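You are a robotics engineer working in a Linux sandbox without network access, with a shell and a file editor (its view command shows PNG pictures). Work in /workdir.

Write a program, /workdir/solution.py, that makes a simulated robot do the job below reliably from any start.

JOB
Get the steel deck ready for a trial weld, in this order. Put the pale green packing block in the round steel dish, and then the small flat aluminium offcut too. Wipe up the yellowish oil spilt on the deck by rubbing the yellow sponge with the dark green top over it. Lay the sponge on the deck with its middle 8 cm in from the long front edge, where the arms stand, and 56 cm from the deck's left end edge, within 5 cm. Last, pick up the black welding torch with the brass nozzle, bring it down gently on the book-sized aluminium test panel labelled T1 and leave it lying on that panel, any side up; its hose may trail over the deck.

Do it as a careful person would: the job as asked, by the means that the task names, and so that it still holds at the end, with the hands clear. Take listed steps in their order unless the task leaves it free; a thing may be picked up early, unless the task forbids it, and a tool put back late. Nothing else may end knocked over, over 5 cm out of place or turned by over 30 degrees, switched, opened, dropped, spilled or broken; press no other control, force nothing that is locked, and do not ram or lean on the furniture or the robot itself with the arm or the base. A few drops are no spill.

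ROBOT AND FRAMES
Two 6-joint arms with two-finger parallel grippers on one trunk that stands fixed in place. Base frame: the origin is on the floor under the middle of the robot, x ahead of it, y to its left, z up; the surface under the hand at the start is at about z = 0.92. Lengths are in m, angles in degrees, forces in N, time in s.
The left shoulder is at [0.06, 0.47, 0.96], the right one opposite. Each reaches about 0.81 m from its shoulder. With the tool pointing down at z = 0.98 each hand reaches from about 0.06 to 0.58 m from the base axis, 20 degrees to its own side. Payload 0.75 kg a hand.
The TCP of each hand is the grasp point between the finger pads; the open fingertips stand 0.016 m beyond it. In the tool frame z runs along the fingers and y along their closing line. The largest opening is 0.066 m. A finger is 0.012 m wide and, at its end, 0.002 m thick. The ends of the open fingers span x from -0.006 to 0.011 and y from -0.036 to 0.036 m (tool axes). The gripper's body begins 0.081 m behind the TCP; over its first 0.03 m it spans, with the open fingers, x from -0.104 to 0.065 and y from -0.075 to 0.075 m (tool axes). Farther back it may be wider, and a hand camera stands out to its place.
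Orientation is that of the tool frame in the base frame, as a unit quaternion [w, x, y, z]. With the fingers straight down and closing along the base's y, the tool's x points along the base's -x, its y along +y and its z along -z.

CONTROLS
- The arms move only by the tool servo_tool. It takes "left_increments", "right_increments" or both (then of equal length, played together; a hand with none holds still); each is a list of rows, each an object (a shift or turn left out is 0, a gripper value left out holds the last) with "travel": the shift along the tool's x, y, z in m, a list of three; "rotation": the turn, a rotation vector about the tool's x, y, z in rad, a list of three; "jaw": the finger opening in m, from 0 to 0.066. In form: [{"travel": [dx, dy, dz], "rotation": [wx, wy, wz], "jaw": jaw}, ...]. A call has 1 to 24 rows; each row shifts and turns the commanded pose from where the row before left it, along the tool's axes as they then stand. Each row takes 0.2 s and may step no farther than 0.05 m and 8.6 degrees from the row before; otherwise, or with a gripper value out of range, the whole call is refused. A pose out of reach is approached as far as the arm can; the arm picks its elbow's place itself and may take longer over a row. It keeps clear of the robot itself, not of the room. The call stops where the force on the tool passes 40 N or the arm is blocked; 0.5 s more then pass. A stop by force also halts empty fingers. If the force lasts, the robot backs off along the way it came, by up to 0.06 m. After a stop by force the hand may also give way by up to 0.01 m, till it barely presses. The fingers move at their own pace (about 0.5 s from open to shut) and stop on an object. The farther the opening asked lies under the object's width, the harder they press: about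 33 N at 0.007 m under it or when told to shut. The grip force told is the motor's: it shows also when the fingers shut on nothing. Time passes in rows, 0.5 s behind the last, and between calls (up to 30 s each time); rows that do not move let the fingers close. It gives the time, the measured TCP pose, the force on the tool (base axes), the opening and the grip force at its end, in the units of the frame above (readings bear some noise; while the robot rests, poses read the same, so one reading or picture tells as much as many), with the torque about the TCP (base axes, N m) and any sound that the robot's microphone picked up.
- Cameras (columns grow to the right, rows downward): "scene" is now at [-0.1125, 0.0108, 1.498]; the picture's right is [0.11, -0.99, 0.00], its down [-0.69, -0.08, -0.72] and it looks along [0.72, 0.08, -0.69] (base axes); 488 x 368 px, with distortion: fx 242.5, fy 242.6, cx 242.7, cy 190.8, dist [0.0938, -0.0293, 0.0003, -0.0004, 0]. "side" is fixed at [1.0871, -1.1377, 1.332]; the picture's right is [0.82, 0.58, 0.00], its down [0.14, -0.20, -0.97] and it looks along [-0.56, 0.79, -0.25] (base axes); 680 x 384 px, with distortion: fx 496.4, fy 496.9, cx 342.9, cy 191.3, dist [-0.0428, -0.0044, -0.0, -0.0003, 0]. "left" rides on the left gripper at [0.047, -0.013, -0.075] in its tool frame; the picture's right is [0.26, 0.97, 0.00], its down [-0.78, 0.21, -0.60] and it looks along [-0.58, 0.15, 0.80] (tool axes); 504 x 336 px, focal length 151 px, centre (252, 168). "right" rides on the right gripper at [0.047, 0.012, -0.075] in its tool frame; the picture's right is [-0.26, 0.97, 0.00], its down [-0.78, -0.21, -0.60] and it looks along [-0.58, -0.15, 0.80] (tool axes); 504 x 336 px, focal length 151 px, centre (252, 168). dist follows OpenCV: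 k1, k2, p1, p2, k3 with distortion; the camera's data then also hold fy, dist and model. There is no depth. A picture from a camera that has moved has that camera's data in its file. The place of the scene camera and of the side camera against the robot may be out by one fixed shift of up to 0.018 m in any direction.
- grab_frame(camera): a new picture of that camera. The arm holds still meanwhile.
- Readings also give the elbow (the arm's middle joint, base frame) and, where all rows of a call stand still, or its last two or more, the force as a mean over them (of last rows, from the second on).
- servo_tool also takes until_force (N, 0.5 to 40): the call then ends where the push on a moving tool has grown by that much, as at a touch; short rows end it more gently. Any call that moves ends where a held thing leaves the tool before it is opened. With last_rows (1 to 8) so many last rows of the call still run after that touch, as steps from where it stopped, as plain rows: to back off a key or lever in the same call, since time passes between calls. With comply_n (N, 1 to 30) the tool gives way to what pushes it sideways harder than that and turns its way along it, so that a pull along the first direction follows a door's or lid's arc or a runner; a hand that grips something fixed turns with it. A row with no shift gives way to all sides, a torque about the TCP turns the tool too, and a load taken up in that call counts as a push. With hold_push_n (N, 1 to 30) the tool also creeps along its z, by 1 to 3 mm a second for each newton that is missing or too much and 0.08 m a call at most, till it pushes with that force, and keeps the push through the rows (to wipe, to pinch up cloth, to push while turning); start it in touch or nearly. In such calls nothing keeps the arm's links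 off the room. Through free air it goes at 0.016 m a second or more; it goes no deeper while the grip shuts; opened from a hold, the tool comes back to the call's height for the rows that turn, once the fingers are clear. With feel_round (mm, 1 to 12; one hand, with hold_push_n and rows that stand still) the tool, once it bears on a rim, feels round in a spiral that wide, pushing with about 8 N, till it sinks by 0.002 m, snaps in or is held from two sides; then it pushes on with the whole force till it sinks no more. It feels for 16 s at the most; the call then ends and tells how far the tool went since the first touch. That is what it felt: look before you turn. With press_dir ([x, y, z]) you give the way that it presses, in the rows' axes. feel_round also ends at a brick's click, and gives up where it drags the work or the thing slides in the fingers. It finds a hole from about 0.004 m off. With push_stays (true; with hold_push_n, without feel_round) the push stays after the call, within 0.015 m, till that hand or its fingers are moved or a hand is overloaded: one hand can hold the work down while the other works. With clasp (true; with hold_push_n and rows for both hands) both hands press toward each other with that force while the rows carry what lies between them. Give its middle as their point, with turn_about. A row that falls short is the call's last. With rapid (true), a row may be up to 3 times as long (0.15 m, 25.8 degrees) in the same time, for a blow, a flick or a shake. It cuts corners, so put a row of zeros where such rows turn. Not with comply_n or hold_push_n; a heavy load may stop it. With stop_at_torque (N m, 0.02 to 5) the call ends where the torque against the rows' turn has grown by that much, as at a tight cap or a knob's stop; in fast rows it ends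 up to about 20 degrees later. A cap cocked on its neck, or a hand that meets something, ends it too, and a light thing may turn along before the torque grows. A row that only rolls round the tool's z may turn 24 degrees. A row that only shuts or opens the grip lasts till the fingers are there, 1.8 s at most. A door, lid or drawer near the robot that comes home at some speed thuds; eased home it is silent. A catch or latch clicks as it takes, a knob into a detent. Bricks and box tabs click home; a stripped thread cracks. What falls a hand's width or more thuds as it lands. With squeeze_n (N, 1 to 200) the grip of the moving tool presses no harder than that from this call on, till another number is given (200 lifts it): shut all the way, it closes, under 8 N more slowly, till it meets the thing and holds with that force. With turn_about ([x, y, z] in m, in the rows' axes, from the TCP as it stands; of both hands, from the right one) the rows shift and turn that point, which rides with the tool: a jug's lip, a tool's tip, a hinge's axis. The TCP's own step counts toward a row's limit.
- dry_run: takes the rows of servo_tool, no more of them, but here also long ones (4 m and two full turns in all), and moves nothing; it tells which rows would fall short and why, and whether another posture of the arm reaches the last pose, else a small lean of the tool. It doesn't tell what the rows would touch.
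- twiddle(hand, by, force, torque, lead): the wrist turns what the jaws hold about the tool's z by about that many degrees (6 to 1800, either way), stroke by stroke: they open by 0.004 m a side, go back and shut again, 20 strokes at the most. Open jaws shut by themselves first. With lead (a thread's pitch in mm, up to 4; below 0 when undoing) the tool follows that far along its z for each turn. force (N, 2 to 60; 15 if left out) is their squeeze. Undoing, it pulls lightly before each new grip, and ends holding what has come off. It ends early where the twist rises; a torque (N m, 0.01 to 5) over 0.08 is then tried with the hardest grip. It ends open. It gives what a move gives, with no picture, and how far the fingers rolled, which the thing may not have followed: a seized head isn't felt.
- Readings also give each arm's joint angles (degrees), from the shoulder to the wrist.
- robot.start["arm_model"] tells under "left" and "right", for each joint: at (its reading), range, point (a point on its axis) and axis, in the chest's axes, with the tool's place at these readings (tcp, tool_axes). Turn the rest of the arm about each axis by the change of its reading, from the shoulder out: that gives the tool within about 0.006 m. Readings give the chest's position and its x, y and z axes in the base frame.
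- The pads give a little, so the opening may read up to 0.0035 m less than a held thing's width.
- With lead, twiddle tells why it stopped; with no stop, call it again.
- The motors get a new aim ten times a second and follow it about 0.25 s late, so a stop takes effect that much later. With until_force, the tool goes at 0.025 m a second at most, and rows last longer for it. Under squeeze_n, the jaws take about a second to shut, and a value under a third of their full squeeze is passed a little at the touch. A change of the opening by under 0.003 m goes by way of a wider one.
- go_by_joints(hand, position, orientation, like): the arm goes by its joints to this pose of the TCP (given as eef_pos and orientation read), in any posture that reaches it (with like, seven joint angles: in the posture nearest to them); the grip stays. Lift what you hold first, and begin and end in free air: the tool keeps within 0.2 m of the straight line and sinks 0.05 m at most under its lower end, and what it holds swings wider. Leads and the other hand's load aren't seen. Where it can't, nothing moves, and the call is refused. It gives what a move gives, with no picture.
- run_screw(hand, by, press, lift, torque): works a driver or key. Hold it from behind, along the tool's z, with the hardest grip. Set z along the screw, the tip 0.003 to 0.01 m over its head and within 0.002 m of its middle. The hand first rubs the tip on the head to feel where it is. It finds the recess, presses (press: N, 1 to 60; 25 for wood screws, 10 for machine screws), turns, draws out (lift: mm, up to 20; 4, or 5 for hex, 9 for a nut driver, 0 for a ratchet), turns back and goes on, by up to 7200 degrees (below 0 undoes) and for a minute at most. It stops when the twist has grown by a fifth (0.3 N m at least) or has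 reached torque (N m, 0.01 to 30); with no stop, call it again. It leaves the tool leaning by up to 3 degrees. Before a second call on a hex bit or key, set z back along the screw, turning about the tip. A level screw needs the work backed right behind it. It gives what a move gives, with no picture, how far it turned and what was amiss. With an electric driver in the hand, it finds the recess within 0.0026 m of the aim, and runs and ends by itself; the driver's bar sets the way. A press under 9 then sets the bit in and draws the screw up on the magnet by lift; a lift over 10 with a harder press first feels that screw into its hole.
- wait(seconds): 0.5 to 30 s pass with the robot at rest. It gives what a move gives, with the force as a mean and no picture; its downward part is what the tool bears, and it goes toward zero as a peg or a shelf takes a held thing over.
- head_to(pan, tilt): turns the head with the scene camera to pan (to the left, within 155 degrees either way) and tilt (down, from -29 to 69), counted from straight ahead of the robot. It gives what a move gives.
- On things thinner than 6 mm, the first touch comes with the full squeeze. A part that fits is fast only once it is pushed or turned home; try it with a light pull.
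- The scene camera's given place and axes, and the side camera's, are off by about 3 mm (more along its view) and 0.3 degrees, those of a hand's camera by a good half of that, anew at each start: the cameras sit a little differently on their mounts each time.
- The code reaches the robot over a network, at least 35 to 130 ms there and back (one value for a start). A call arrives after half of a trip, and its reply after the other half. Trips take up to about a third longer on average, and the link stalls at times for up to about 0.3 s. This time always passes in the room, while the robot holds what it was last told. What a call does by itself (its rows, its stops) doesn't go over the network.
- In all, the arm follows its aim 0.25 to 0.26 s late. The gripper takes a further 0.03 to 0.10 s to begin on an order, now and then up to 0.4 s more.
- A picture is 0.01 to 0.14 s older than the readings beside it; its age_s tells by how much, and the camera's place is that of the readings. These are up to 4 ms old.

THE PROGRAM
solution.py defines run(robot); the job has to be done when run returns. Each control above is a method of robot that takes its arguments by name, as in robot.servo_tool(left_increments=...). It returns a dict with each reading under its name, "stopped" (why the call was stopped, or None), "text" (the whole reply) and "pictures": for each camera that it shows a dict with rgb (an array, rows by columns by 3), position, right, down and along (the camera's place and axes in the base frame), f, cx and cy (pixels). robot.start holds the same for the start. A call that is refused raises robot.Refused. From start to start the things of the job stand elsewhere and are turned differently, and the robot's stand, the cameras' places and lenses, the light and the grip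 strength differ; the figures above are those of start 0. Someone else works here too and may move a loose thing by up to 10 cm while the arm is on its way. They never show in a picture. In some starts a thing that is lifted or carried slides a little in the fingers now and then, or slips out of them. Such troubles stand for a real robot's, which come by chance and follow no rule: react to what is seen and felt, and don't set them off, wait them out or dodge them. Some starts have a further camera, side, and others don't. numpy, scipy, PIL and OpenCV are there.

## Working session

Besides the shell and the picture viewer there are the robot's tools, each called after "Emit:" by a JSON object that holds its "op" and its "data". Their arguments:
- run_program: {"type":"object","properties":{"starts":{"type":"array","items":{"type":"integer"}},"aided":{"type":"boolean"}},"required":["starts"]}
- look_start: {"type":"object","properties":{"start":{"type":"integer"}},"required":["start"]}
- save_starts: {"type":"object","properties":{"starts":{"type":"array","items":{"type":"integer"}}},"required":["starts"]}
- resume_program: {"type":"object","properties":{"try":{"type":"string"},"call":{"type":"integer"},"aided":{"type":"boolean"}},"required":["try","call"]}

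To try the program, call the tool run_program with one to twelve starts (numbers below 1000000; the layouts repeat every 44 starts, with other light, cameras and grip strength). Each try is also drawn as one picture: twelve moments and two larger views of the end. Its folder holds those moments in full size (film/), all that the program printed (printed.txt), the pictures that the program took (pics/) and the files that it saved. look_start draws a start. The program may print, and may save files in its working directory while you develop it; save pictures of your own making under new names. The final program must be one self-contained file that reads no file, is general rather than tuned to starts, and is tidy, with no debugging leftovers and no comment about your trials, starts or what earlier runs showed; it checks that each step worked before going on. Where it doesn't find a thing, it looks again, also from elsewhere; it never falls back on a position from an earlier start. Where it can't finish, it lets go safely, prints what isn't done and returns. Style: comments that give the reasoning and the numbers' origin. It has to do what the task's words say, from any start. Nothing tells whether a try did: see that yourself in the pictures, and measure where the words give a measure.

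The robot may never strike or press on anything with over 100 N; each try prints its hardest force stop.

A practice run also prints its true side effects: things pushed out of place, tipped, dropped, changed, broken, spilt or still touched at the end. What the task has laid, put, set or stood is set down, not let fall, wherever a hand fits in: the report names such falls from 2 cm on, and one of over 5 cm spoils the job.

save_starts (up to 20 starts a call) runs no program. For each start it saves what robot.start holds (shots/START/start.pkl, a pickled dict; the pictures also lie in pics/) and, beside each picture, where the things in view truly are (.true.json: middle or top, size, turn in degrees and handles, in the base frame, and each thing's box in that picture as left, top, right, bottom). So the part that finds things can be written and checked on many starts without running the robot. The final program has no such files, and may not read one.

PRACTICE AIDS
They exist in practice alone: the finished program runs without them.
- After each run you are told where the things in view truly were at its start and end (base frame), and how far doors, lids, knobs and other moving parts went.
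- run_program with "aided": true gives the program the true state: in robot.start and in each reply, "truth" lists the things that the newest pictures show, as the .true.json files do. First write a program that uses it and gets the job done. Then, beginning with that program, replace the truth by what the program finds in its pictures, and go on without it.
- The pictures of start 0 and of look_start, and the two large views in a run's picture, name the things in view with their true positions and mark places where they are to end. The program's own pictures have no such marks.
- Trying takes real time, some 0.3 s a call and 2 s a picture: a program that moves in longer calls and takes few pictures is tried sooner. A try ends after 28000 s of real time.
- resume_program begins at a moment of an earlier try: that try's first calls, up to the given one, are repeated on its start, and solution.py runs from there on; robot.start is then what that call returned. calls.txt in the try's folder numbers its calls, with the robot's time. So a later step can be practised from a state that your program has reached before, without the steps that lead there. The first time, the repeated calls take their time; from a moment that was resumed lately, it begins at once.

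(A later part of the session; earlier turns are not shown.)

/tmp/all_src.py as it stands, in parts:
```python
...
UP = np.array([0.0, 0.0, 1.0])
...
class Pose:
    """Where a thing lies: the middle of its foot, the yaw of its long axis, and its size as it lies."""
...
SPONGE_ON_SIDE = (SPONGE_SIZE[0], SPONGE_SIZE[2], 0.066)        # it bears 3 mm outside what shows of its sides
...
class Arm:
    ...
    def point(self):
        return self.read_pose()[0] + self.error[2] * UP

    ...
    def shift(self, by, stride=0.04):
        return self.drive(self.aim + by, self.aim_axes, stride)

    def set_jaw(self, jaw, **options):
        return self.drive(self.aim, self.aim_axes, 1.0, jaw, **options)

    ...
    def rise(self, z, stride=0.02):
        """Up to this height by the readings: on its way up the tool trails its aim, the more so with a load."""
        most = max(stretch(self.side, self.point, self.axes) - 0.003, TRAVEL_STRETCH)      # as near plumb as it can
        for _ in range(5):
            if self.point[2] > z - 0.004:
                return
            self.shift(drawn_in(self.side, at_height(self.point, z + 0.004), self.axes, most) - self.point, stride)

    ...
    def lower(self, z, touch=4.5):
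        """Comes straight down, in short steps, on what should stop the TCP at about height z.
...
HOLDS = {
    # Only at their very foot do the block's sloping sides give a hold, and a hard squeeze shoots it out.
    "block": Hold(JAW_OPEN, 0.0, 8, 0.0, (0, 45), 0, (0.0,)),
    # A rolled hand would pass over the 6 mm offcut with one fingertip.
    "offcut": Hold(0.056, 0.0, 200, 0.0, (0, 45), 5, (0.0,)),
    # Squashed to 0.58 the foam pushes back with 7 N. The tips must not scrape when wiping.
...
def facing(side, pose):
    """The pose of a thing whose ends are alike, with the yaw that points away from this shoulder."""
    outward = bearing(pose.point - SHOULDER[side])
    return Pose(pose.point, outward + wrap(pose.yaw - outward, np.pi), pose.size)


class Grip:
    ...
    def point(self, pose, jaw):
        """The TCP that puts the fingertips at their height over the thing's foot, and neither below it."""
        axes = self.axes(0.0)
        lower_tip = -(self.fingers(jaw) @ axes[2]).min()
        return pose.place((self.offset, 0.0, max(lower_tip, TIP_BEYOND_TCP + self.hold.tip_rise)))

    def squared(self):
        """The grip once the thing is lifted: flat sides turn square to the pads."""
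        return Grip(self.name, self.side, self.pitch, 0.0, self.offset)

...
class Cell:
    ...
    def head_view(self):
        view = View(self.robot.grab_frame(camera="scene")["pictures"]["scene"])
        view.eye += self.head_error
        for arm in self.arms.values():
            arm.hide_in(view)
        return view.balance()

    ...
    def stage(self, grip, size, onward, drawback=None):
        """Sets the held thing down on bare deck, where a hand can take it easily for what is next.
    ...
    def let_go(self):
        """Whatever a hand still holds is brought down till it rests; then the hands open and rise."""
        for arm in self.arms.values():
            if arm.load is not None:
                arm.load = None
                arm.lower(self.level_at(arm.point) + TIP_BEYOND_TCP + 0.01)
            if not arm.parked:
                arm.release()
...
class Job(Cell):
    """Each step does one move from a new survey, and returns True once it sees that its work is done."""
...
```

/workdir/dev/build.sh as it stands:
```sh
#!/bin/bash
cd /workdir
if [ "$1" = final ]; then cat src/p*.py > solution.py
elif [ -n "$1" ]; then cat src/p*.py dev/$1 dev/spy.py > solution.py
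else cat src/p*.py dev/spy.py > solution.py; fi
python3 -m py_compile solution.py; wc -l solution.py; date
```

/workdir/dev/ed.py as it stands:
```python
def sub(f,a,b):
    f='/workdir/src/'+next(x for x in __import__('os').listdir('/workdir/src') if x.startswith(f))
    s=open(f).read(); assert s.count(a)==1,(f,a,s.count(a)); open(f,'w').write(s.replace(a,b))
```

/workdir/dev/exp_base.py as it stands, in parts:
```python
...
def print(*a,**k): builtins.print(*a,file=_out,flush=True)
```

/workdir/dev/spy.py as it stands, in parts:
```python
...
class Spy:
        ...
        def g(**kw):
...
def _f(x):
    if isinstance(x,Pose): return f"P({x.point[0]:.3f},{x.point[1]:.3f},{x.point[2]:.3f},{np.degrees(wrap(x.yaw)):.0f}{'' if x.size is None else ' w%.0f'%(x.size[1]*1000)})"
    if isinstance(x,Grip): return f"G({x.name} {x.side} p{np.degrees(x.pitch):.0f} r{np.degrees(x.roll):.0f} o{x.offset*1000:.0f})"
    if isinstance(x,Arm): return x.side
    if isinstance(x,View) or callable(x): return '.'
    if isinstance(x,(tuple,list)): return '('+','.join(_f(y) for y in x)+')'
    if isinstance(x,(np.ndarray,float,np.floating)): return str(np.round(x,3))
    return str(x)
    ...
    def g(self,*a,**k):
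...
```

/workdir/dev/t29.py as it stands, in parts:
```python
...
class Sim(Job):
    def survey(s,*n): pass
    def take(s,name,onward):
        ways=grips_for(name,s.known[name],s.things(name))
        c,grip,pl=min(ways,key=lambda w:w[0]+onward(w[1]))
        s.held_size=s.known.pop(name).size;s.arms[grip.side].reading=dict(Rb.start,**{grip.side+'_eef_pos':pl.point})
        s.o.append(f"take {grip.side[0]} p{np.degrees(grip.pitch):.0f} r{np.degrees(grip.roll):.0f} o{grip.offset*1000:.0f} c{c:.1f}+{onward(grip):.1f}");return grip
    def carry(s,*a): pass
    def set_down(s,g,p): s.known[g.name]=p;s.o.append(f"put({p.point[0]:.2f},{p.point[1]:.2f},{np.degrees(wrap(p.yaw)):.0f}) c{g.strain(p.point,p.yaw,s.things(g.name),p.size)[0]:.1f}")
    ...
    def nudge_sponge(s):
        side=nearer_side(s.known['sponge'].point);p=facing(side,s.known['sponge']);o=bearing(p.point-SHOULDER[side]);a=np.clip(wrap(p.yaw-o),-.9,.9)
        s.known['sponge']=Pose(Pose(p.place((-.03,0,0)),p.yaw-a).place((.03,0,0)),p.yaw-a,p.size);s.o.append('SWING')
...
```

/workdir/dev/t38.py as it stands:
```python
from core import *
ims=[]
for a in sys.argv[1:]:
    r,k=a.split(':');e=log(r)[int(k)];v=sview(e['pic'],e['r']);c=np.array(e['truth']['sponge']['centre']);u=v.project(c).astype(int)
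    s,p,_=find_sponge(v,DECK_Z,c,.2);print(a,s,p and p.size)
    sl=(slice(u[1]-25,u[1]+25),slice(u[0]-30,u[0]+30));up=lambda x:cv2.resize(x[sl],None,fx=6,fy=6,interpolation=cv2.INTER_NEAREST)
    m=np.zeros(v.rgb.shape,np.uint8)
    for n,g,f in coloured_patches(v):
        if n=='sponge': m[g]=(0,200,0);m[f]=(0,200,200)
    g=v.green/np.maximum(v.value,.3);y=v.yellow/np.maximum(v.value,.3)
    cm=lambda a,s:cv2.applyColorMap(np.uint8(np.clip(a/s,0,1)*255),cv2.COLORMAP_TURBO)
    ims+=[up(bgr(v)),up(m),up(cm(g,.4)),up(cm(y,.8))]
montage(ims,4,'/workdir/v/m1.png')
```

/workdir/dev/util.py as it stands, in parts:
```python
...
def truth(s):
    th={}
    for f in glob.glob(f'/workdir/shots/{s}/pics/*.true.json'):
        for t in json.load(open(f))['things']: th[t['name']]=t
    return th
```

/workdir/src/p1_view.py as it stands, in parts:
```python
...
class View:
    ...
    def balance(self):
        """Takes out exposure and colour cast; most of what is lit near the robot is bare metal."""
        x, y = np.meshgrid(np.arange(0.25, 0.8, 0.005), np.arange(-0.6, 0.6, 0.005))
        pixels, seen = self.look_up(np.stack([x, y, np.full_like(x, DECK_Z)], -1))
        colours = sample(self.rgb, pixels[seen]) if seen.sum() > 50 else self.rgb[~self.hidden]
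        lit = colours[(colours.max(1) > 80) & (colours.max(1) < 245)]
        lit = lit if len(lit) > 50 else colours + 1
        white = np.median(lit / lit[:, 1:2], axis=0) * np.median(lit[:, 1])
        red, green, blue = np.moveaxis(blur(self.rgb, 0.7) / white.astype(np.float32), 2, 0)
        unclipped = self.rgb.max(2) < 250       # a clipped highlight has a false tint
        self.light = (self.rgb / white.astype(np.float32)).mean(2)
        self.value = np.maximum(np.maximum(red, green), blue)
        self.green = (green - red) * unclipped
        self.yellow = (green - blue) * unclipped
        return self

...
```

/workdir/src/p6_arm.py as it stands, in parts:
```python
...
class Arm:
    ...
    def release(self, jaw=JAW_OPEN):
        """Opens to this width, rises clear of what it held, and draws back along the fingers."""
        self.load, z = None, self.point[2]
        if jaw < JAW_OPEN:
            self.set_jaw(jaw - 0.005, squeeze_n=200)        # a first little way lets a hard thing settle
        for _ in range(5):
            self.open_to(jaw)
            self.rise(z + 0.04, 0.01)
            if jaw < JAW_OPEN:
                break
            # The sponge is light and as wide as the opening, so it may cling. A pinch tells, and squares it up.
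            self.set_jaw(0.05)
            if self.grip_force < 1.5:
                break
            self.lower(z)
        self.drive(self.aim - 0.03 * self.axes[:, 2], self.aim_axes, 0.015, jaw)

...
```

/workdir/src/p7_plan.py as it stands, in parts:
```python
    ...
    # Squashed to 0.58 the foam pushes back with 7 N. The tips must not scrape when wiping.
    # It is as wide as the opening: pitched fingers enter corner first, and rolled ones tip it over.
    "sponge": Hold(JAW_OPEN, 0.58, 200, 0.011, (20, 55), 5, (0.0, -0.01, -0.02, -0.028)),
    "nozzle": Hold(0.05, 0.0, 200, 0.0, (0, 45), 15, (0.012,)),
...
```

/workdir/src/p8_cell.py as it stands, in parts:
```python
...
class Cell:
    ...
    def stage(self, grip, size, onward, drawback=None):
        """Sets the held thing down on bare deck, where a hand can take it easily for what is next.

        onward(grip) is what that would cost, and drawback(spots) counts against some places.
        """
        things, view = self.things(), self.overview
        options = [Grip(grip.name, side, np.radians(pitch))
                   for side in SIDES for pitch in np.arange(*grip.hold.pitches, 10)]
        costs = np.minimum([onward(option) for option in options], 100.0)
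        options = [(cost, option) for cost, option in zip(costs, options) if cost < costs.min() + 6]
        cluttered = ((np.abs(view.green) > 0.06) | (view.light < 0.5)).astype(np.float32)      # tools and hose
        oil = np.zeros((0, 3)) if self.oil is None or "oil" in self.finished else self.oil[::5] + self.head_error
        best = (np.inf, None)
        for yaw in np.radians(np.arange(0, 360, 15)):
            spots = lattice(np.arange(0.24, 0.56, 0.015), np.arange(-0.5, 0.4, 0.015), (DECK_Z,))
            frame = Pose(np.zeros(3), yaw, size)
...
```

View /workdir/v/m1.png

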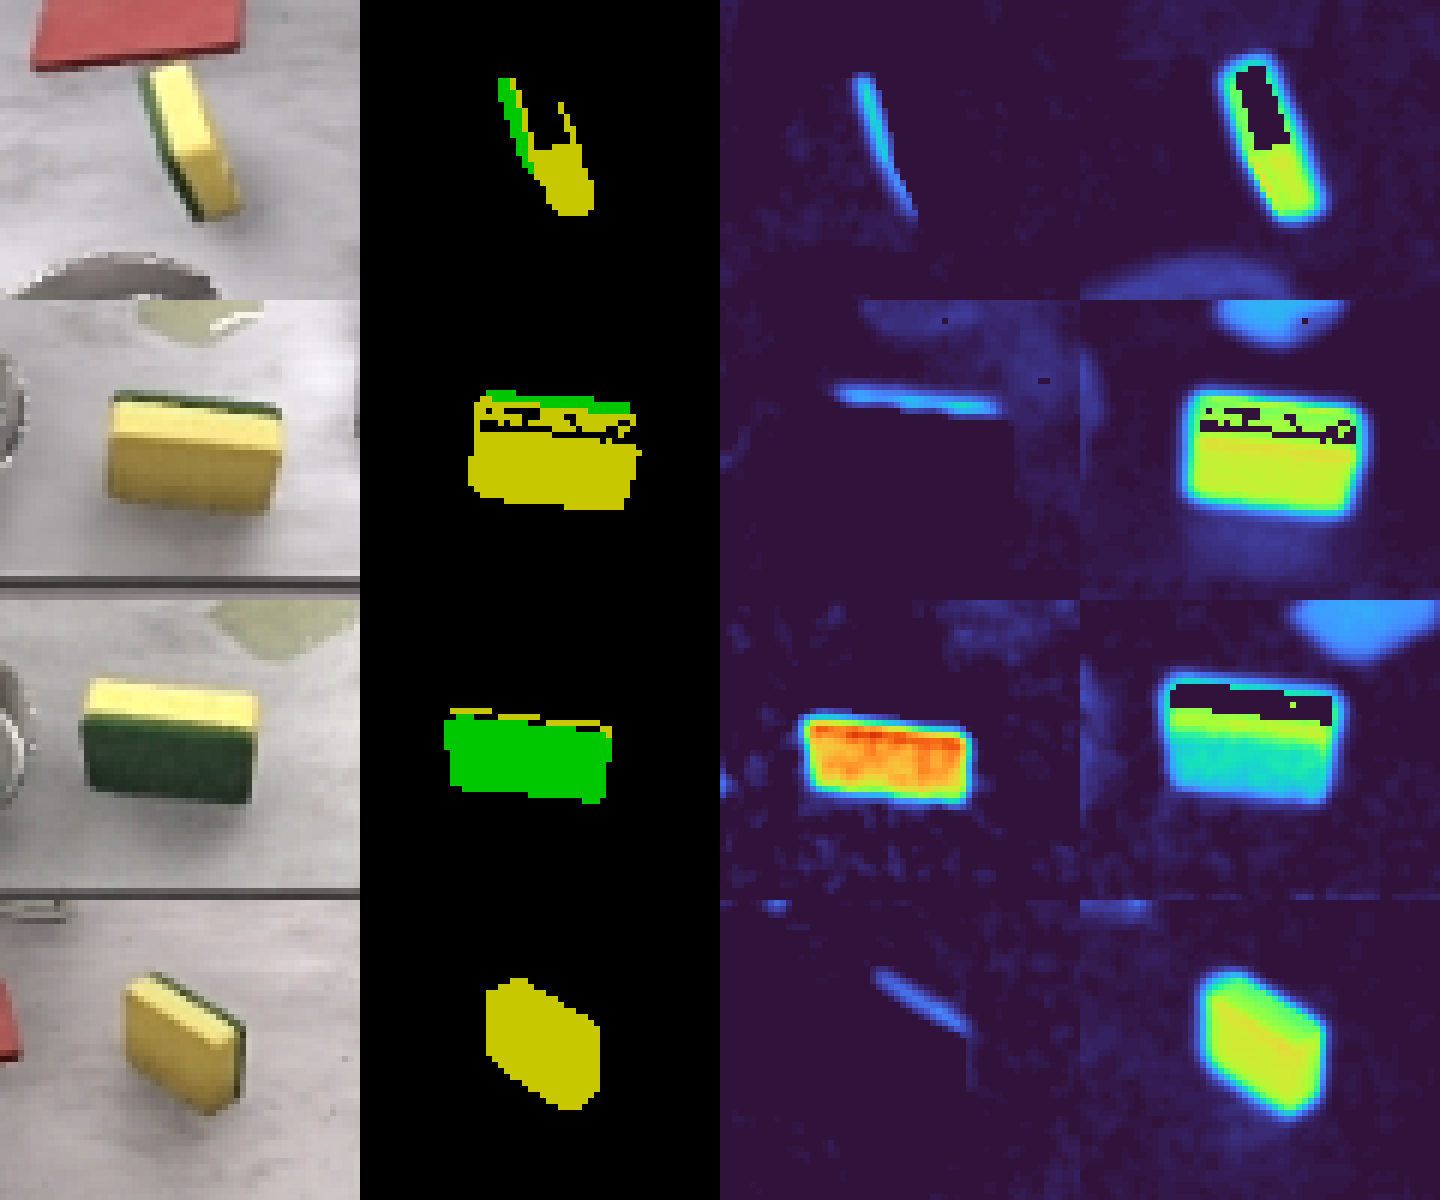

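```bash
cd /workdir && PYTHONPATH=/workdir/dev python3 - <<'E'
from ed import sub
sub('p1','''        unclipped = self.rgb.max(2) < 250       # a clipped highlight has a false tint
''','''        unclipped = (self.rgb.max(2) < 250) | (self.rgb.min(2) < 185)      # a nearly white highlight has a false tint
''')
sub('p7','0.011, (20, 55), 5,','0.011, (35, 55), 5,')
sub('p7','''    # It is as wide as the opening: pitched fingers enter corner first, and rolled ones tip it over.
''','''    # It is as wide as the opening: well pitched fingers slide on, while steep or rolled ones tip it over.
''')
sub('p8','np.arange(*grip.hold.pitches, 10)]','np.arange(grip.hold.pitches[0], grip.hold.pitches[1] + 1, 10)]')
sub('p6','''            self.set_jaw(0.05)
            if self.grip_force < 1.5:
                break
            self.lower(z)
''','''            self.set_jaw(0.04)
            if self.grip_force < 2.5:
                break
            # Opened 10 mm above the deck, it isn't wedged askew between the deck and the pads.
            while self.point[2] > z + 0.012 and not self.shift(-0.006 * UP):
                pass
''')
E
cd dev; python3 t38.py 016_start9:5 014_start48:31 014_start67:22 014_start47:45; python3 t29.py | awk '{print}' | grep -v "^[0-9]* \[[^]]*\] take . p[0-9]* r0 o0 c[0-9.+]* WIPE put([-0-9.,]*) c[0-9.]* off 0" | cut -c1-200; cat > e11.py <<'E'
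def run(robot):
    job=Job(robot)
    job.survey('corner','sponge');home=None
    for k in range(8):
        pitch=(35,45,35,50,35,45,40,35)[k]
        HOLDS['sponge']=HOLDS['sponge']._replace(pitches=(pitch,pitch))
        try:
            try: grip=job.take('sponge',lambda g:0.0).squared()
            except Setback as e:
                if 'reach' not in str(e): raise
                HOLDS['sponge']=HOLDS['sponge']._replace(pitches=(35,55));grip=job.take('sponge',lambda g:0.0).squared()
            arm=job.arms[grip.side];g0=arm.grip_force;n=[0];o=arm.open_to
            def ot(j):
                n[0]+=1
                if n[0]==1 and k%2: arm.rise(arm.point[2]+0.012,0.004)
                o(j)
            arm.open_to=ot
            if home is None:
                job.stage(grip,job.held_size,lambda g:10*float(g.side!='left'));home=job.known['sponge']
            else:
                p=Pose(home.point,facing(grip.side,home).yaw+0.2*(k%3-1),job.held_size)
                job.carry(grip,p);job.set_down(grip,p)
            del arm.open_to
            job.head_view()
            print(k,_f(grip),'g',g0,'air' if k%2 else 'deck','opens',n[0],robot.truth['sponge']['centre'],robot.n)
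        except Setback as e:
            print(k,pitch,'SETBACK',e,robot.n);job.let_go();job.survey('sponge');print('   ',_f(job.known['sponge']))
            if job.known['sponge'].size==SPONGE_ON_SIDE:
                job.nudge_sponge();job.survey('sponge');print('   righted',_f(job.known['sponge']))
E
./build.sh e11.py
```

```text
016_start9:5 0.8456824707612578 (0.09, 0.032, 0.066)
014_start48:31 0.958423520923521 (0.09, 0.032, 0.066)
014_start67:22 0.8928786295557456 (0.09, 0.032, 0.066)
014_start47:45 0.921065396028304 (0.09, 0.032, 0.066)
2 [ 0.62 -0.3 ] take l p55 r0 o-28 c8.3+15.0 put(0.39,-0.15,-75) c6.5 take r p35 r0 o0 c2.1+1.8 WIPE put(0.34,-0.11,60) c1.8 off 0 3.8s
3 [ 0.62 -0.3 ] take r p55 r0 o-28 c9.5+15.0 put(0.47,-0.02,45) c6.2 take r p35 r0 o0 c1.8+1.8 WIPE put(0.34,-0.11,60) c1.8 off 0 2.9s
4 [ 0.57 -0.3 ] take l p45 r0 o-10 c3.8+9.8 WIPE put(0.29,-0.11,-40) c3.7 off 0 0.6s
16 [ 0.62 -0.1 ] SWING take l p40 r0 o0 c3.4+2.6 WIPE put(0.34,0.09,-60) c2.4 off 0 1.1s
23 [ 0.57 -0.25] take l p45 r-5 o0 c9.0+8.8 WIPE put(0.29,-0.06,-60) c3.0 off 0 0.6s
42 [ 0.57 -0.15] SWING take l p40 r0 o0 c4.2+2.4 WIPE put(0.29,0.04,-60) c2.4 off 0 1.0s
1705 solution.py
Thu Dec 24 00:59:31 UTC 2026
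```

```bash
cd /workdir && ls && wc -l src/* && cat dev/build.sh && ls runs | tail -20
```

```text
__pycache__
dev
mont.py
pics
runs
shots
solution.py
src
src_bak1
start0
tab.py
v
  111 src/p0_head.py
  134 src/p1_view.py
  144 src/p2_solid.py
  102 src/p3_edges.py
   47 src/p4_deck.py
   89 src/p5_torch.py
  250 src/p6_arm.py
  145 src/p7_plan.py
  249 src/p8_cell.py
  327 src/p9_job.py
 1598 total
#!/bin/bash
cd /workdir
if [ "$1" = final ]; then cat src/p*.py > solution.py
elif [ -n "$1" ]; then cat src/p*.py dev/$1 dev/spy.py > solution.py
else cat src/p*.py dev/spy.py > solution.py; fi
python3 -m py_compile solution.py; wc -l solution.py; date
014_start47
014_start48
014_start52
014_start54
014_start60
014_start61
014_start67
014_start71
014_start74
014_start87
015_start46
015_start52
015_start54
015_start60
015_start67
015_start87
016_start4
016_start48
016_start71
016_start9
```

```bash
cd /workdir && cat src/p0_head* src/p1_view* src/p2_solid*
```

```text
"""Gets the steel deck ready for a trial weld.

The head camera surveys the deck and says roughly where things are. The arm's
readings are some millimetres and degrees off, so every grasp is then aimed
with that hand's own camera, and every height is found by touch. Each step is
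checked by eye or by the grip and is tried again from a new look if it failed.

Lengths are in m, forces in N, angles in rad unless a name says degrees.
"""
from collections import namedtuple

import cv2
import numpy as np
from scipy.optimize import least_squares
from scipy.spatial.transform import Rotation

DECK_Z = 0.92
UP = np.array([0.0, 0.0, 1.0])
SIDES = ("left", "right")

# The robot, from its description and its arm model.
SHOULDER = {"left": np.array([0.06, 0.47, 0.96]), "right": np.array([0.06, -0.47, 0.96])}
WRIST_TO_TCP = 0.2
# Upper arm and forearm measure 0.606. Near that stretch, friction reads as a
# force that stops the arm, so it works well short of it where it can.
EASY_STRETCH, TRAVEL_STRETCH, FULL_STRETCH = 0.515, 0.55, 0.572
JAW_OPEN = 0.066
TRAVEL_Z = DECK_Z + 0.13    # an empty hand at any lean clears all that lies within its reach
TIP_BEYOND_TCP = 0.016

# The things' measured sizes: length, width, height.
PANEL_SIZE = (0.26, 0.15, 0.022)
BLOCK_SIZE = (0.072, 0.040, 0.016)
OFFCUT_SIZE = (0.060, 0.024, 0.006)
SPONGE_SIZE = (0.090, 0.060, 0.032)
PANEL_Z = DECK_Z + PANEL_SIZE[2]
DISH_RIM_RADIUS, DISH_RIM_Z = 0.073, DECK_Z + 0.042
DISH_FLOOR_RADIUS, DISH_FLOOR_Z = 0.065, DECK_Z + 0.014


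class Setback(Exception):
    """A step went wrong in a way that a new look and another try may mend."""


# ---------------------------------------------------------------- geometry

def turn(vector):
    """Rotation matrix of a rotation vector."""
    return cv2.Rodrigues(np.asarray(vector, float))[0]


def heading(yaw):
    """Level unit vector at this yaw."""
    return np.array([np.cos(yaw), np.sin(yaw), 0.0])


def bearing(vector):
    return float(np.arctan2(vector[1], vector[0]))


def wrap(angle, period=2 * np.pi):
    return (angle + period / 2) % period - period / 2


def gap(a, b):
    """Level distance between two points."""
    return float(np.hypot(a[0] - b[0], a[1] - b[1]))


def at_height(point, z):
    return np.array([point[0], point[1], z])


def oblong(length, width, z=0.0, radius=0.0):
    """Outline of a level rectangle about the origin, with rounded corners if asked."""
    points = []
    for quarter, (sx, sy) in enumerate(((1, 1), (-1, 1), (-1, -1), (1, -1))):
        corner = np.array([sx * (length / 2 - radius), sy * (width / 2 - radius), z])
        steps = np.linspace(0, 1, 4) if radius else [0.0]
        points += [corner + radius * heading((quarter + s) * np.pi / 2) for s in steps]
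    return np.array(points)


def box(size):
    """Corners of a box that stands on the origin."""
    return np.vstack([oblong(*size[:2]), oblong(*size)])


def lattice(xs, ys, zs=(0.0,)):
    return np.array([(x, y, z) for x in xs for y in ys for z in zs], float)


class Pose:
    """Where a thing lies: the middle of its foot, the yaw of its long axis, and its size as it lies."""

    def __init__(self, point, yaw=0.0, size=None):
        self.point = np.array(point, float)
        self.yaw = float(yaw)
        self.size = size

    def place(self, local):
        return np.asarray(local) @ turn(self.yaw * UP).T + self.point

    def local(self, points):
        return (np.asarray(points) - self.point) @ turn(self.yaw * UP)

    def inside(self, points):
        """How far inside its outline points lie, seen from above; negative outside."""
        return (np.array(self.size[:2]) / 2 - np.abs(self.local(points)[..., :2])).min(-1)


# ---------------------------------------------------------------- pictures

def blur(image, sigma):
    return cv2.GaussianBlur(image, (0, 0), sigma)


def grow(mask, pixels):
    disc = cv2.getStructuringElement(cv2.MORPH_ELLIPSE, (2 * pixels + 1, 2 * pixels + 1))
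    return cv2.dilate(mask.astype(np.uint8), disc) > 0


def blobs(mask, least):
    """The connected parts of a mask that have at least so many pixels, largest first."""
    count, labels, stats, _ = cv2.connectedComponentsWithStats(mask.astype(np.uint8))
    order = sorted(range(1, count), key=lambda i: -stats[i, cv2.CC_STAT_AREA])
    return [labels == i for i in order if stats[i, cv2.CC_STAT_AREA] >= least]


def sample(image, pixels):
    """Bilinear values at an array of (column, row) pairs; zero outside the image."""
    flat = np.asarray(pixels, np.float32).reshape(-1, 2)
    columns = 1024                              # remap takes maps of limited height only
    padded = np.resize(flat, (-(-len(flat) // columns), columns, 2))
    values = cv2.remap(image, padded, None, cv2.INTER_LINEAR)
    values = values.reshape((-1,) + image.shape[2:])[:len(flat)]
    return values.reshape(np.shape(pixels)[:-1] + image.shape[2:])


class View:
    """A picture with its camera, in colours that are measured against the grey deck."""

    def __init__(self, picture):
        self.rgb = np.asarray(picture["rgb"], np.float32)
        self.eye = np.array(picture["position"], float)
        self.axes = np.array([picture["right"], picture["down"], picture["along"]], float)
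        self.focal = np.array([picture["f"], picture.get("fy", picture["f"])], float)
        self.centre = np.array([picture["cx"], picture["cy"]]) - 0.5    # to pixel indices
        self.dist = np.array(picture.get("dist", np.zeros(5)), float)
        self.hidden = np.zeros(self.rgb.shape[:2], bool)
        self.tcp = None                         # a hand's camera: the point it errs about

    def balance(self):
        """Takes out exposure and colour cast; most of what is lit near the robot is bare metal."""
        x, y = np.meshgrid(np.arange(0.25, 0.8, 0.005), np.arange(-0.6, 0.6, 0.005))
        pixels, seen = self.look_up(np.stack([x, y, np.full_like(x, DECK_Z)], -1))
        colours = sample(self.rgb, pixels[seen]) if seen.sum() > 50 else self.rgb[~self.hidden]
        lit = colours[(colours.max(1) > 80) & (colours.max(1) < 245)]
        lit = lit if len(lit) > 50 else colours + 1
        white = np.median(lit / lit[:, 1:2], axis=0) * np.median(lit[:, 1])
        red, green, blue = np.moveaxis(blur(self.rgb, 0.7) / white.astype(np.float32), 2, 0)
        unclipped = (self.rgb.max(2) < 250) | (self.rgb.min(2) < 185)      # a nearly white highlight has a false tint
        self.light = (self.rgb / white.astype(np.float32)).mean(2)
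        self.value = np.maximum(np.maximum(red, green), blue)
        self.green = (green - red) * unclipped
        self.yellow = (green - blue) * unclipped
        return self

    def nudged(self, error):
        """Eye and axes once the hand is leant about x and y through its TCP and raised."""
        lean = turn([error[0], error[1], 0.0])
        return self.tcp + lean @ (self.eye - self.tcp) + error[2] * UP, self.axes @ lean.T

    def project(self, points, error=None):
        eye, axes = (self.eye, self.axes) if error is None else self.nudged(error)
        local = (np.asarray(points) - eye) @ axes.T
        flat = local[..., :2] / np.maximum(local[..., 2:], 1e-3)
        if self.dist.any():
            # The tangential terms come to under a fifth of a pixel. The polynomial
            # folds back far outside the picture, hence the cap on the radius.
            r2 = np.minimum((flat ** 2).sum(-1, keepdims=True), 2.2)
            flat = flat * (1 + self.dist[0] * r2 + self.dist[1] * r2 ** 2 + self.dist[4] * r2 ** 3)
        return flat * self.focal + self.centre

    def look_up(self, points, error=None):
        """The points' pixels, and which of them are in the picture and not behind the robot."""
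        pixels = self.project(points, error)
        rows, columns = self.hidden.shape
        seen = (pixels >= 1).all(-1) & (pixels <= (columns - 2, rows - 2)).all(-1)
        index = np.where(seen[..., None], np.rint(pixels), 0).astype(int)
        return pixels, seen & ~self.hidden[index[..., 1], index[..., 0]]

    def rays(self, pixels):
        flat = (np.asarray(pixels, float) - self.centre) / self.focal
        if self.dist.any():
            flat = cv2.undistortPoints(flat.reshape(-1, 1, 2), np.eye(3), self.dist).reshape(flat.shape)
        return flat @ self.axes[:2] + self.axes[2]

    def on_level(self, pixels, z):
        """Where the pixels' rays meet the level at height z; far away if they don't."""
        rays = self.rays(pixels)
        return self.eye + rays * (z - self.eye[2]) / np.minimum(rays[..., 2:], -1e-3)

    def hide(self, points, margin):
        """Marks the convex outline of these points as not showing the deck."""
        points = np.asarray(points)
        points = points[(points - self.eye) @ self.axes[2] > 0.005]
        if len(points) < 3:
            return
        mask = np.zeros(self.hidden.shape, np.uint8)
        hull = cv2.convexHull(np.clip(np.rint(self.project(points)), -9999, 9999).astype(np.int32))
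        cv2.fillConvexPoly(mask, hull, 1)
        self.hidden |= grow(mask, margin)


class Map:
    """A view's level at some height, seen from straight above on a regular grid."""

    def __init__(self, view, middle, half, cell):
        self.cell = cell
        self.origin = np.array(middle, float) - (half[0], half[1], 0.0)
        rows, columns = np.indices((int(2 * half[0] / cell) + 1, int(2 * half[1] / cell) + 1))
        self.points = self.origin + cell * np.stack([rows, columns, 0 * rows], -1)
        pixels, self.seen = view.look_up(self.points)
        self.pixels = pixels.astype(np.float32)

    def of(self, image):
        return cv2.remap(image, self.pixels, None, cv2.INTER_LINEAR, borderMode=cv2.BORDER_REPLICATE)

    def cells(self, points):
        """(column, row) pairs of points, as sample takes them."""
        return ((np.asarray(points) - self.origin) / self.cell)[..., 1::-1]


# A finger's bulk in tool axes, y counted outward from its pad; fitted round its outline in the picture.
FINGER_BULK = np.array([(x, y, z) for z, xs, ys in ((0.017, (-0.007, 0.008), (0.0, 0.004)),
                                                    (-0.03, (-0.012, 0.016), (0.0, 0.042)),
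                                                    (-0.06, (-0.022, 0.021), (0.0, 0.07)))
                        for x in xs for y in ys])


def finger_bulks(jaw):
    return [(FINGER_BULK + (0, jaw / 2, 0)) * (1, sign, 1) for sign in (1, -1)]


# ---------------------------------------------------------------- the block and the sponge

# How far a hand's lean (about x and y) and height may be from what is believed.
HAND_DOUBT = np.array([0.045, 0.045, 0.004])

BLOCK_SHAPE = np.vstack([oblong(*BLOCK_SIZE[:2]), oblong(BLOCK_SIZE[0], 0.028, BLOCK_SIZE[2])])     # its sides lean inward
FOAM_HEIGHT = 0.025             # the rest of the sponge is its green layer
SPONGE_ON_SIDE = (SPONGE_SIZE[0], SPONGE_SIZE[2], 0.066)        # it bears 3 mm outside what shows of its sides


def sponge_slice(bottom, top, quarters):
    """A layer of the sponge once it is rolled by so many quarter turns. At -1 the green faces its left."""
    points = np.vstack([oblong(*SPONGE_SIZE[:2], z - SPONGE_SIZE[2] / 2, 0.007) for z in (bottom, top)])
    return points @ turn([quarters * np.pi / 2, 0, 0]).T + (SPONGE_SIZE, SPONGE_ON_SIDE)[quarters % 2][2] / 2 * UP


def coloured_patches(view):
    """What may be the block or the sponge: (name, its green patch, the yellow foam that borders on that).

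    Against the deck, the block is about half as much yellower as it is greener,
    the sponge's top 0.8 times as much, and the torch's teal rings hardly at all.
    At a grazing angle the sponge's top pales to the block's tint; its foam still tells.
    """
    least = 8 if view.tcp is None else 40
    shade = np.maximum(view.value, 0.3)             # divided by this, colours are alike in light and shade
    greenness = view.green / shade * ~view.hidden
    yellow = (view.yellow / shade > 0.28) & (greenness < 0.065) & (view.green > -0.6 * view.yellow) & ~view.hidden
    foams, blank = blobs(yellow, least // 2), np.zeros_like(yellow)
    for patch in blobs(greenness > 0.065, least):
        strong = patch & (view.green >= np.median(view.green[patch]))
        tint = np.median(view.yellow[strong]) / np.median(view.green[strong])
        depth, near = np.median(greenness[strong]), grow(patch, 2)
        foam = np.any([blank] + [foam for foam in foams if (foam & near).any()], axis=0)
        # A little under half the colour's strength marks the outline however soft the picture is.
        for core in blobs(patch & (greenness > 0.4 * np.median(greenness[patch])), least)[:1]:
            if 0.2 < tint < 0.66 and 0.08 < depth < 0.27 and foam.sum() < 0.25 * patch.sum():
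                yield "block", core, blank
            elif 0.2 < tint and (foam.any() or 0.55 < tint < 1.3 and depth > 0.16):
                yield "sponge", core, foam
    for foam in foams:
        if foam.sum() > 8 * least:
            yield "sponge", blank, foam


def outline_of(view, patch):
    """Pixels round a patch, without those where the robot or the picture's frame cuts it."""
    fine = cv2.resize(blur(patch.astype(np.float32), 0.7), None, fx=3, fy=3) > 0.5
    contours, _ = cv2.findContours(fine.astype(np.uint8), cv2.RETR_EXTERNAL, cv2.CHAIN_APPROX_NONE)
    if not contours:
        return np.zeros((0, 2))
    pixels = (max(contours, key=len)[::3, 0] + 0.5) / 3 - 0.5
    cut = grow(view.hidden, 2)
    cut[:2] = cut[-2:] = cut[:, :2] = cut[:, -2:] = True
    index = np.rint(pixels).astype(int)
    return pixels[~cut[index[:, 1], index[:, 0]]]


def hull_distance(corners, pixels):
    """How far each pixel lies outside (positive) the convex outline of the corners."""
    hull = corners[cv2.convexHull(corners.astype(np.float32), returnPoints=False)[:, 0]]
    sides = np.roll(hull, -1, 0) - hull
    normals = sides[:, ::-1] * (1, -1) / (np.linalg.norm(sides, axis=1, keepdims=True) + 1e-9)
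    return (pixels @ normals.T - (hull * normals).sum(1)).max(1)


def overlap(view, corners, patch):
    """The share that a patch and the convex outline of these pixels have in common."""
    drawn = np.zeros(patch.shape, np.uint8)
    hull = cv2.convexHull(np.clip(np.rint(corners * 8), -30000, 30000).astype(np.int32))
    cv2.fillConvexPoly(drawn, hull, 1, shift=3)
    drawn = (drawn > 0) & ~view.hidden
    return (drawn & patch).sum() / (drawn | patch).sum()


def fit_shape(view, parts, size, z):
    """Fits a thing that stands at height z. Its parts are pairs of a patch and the convex shape that makes it.

    Seen from a hand, the known size and the perspective also tell how the hand
    truly leans and how high it is. Returns a score (the overlap of shapes and
    patches, less a toll on an unlikely error), the pose and that error of the hand.
    """
    patches, shapes = zip(*parts)
    outlines = [outline_of(view, patch) for patch in patches]
    if min(map(len, outlines)) < 8:
        return 0.0, None, None
    middle = view.on_level(np.argwhere(patches[0]).mean(0)[::-1], z + shapes[0][:, 2].mean())
    # Neighbouring outline pixels err together, so they count as about 40 findings.
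    weight = min(1.0, np.sqrt(40 / sum(map(len, outlines)))) / 0.6
    free = 3 if view.tcp is None else 6

    def corners(q):
        return [view.project(Pose((q[0], q[1], z), q[2]).place(shape), q[3:] if len(q) > 3 else None) for shape in shapes]

    def misfit(q):
        off = np.hstack(list(map(hull_distance, corners(q), outlines)))
        return np.r_[weight * off / (1 + (off / 1.5) ** 2) ** 0.25, q[3:] / HAND_DOUBT[:len(q) - 3]]

    scale = np.r_[0.002, 0.002, 0.05, HAND_DOUBT / 3]
    lopsided = abs(shapes[-1][:, 1].mean()) > 0.001
    fits = [least_squares(misfit, (middle[0], middle[1], yaw), x_scale=scale[:3], max_nfev=15)
            for yaw in np.arange(8 if lopsided else 4) * np.pi / 4]
    # A hand's lean can make the wrong way round look best at first, so the runner-up is followed too.
    fits = [least_squares(misfit, np.r_[fit.x, np.zeros(free - 3)], x_scale=scale[:free], max_nfev=30)
            for fit in sorted(fits, key=lambda fit: fit.cost)[:1 if view.tcp is None else 3]]
    q = min(fits, key=lambda fit: fit.cost).x
    error = np.r_[q[3:], np.zeros(6 - free)]
    score = np.mean([overlap(view, drawn, patch) for drawn, patch in zip(corners(q), patches)])
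    return score - 0.01 * ((error / HAND_DOUBT) ** 2).sum(), Pose((q[0], q[1], z), q[2], size), error


def best_fit(view, options, z, near, reach):
    """The best of some (parts, size) options that lie within reach of a point: (score, pose, hand error)."""
    best = (0.0, None, None)
    for parts, size in options:
        if best[0] < 0.85 and gap(view.on_level(np.argwhere(parts[0][0]).mean(0)[::-1], z + size[2] / 2), near) < reach:
            best = max(best, fit_shape(view, parts, size, z), key=lambda fit: fit[0])
    return best


def find_block(view, z, near, reach):
    patches = [patch for name, patch, _ in coloured_patches(view) if name == "block"]
    shapes = [BLOCK_SHAPE]
    if z == DISH_FLOOR_Z:
        # The dish mirrors the block's colour, but far more dimly than its lit faces show it.
        patches = [blobs(patch & (view.green > 0.5 * np.percentile(view.green[patch], 95)), 1)[0] for patch in patches]
        shapes.append(BLOCK_SHAPE[4:])
    return best_fit(view, [([(patch, shape)], BLOCK_SIZE) for patch in patches for shape in shapes], z, near, reach)


def find_sponge(view, z, near, reach):
    """Fits its whole outline, and that of the layer that faces the camera. After a fall it may lie any way up."""
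    options = []
    for name, green, foam in coloured_patches(view):
        if name != "sponge":
            continue
        whole = ~grow(~grow(green | foam, 2), 2)
        layers = {"green": (green, FOAM_HEIGHT, SPONGE_SIZE[2]), "foam": (foam, 0.0, FOAM_HEIGHT)}
        for quarters, layer in ((0, "green"), (-1, "green"), (-1, "foam"), (2, "foam")):
            patch, bottom, top = layers[layer]
            parts = [(whole, sponge_slice(0.0, SPONGE_SIZE[2], quarters)), (patch, sponge_slice(bottom, top, quarters))]
            options.append((parts, SPONGE_ON_SIDE if quarters % 2 else SPONGE_SIZE))
    return best_fit(view, options, z, near, reach)
```

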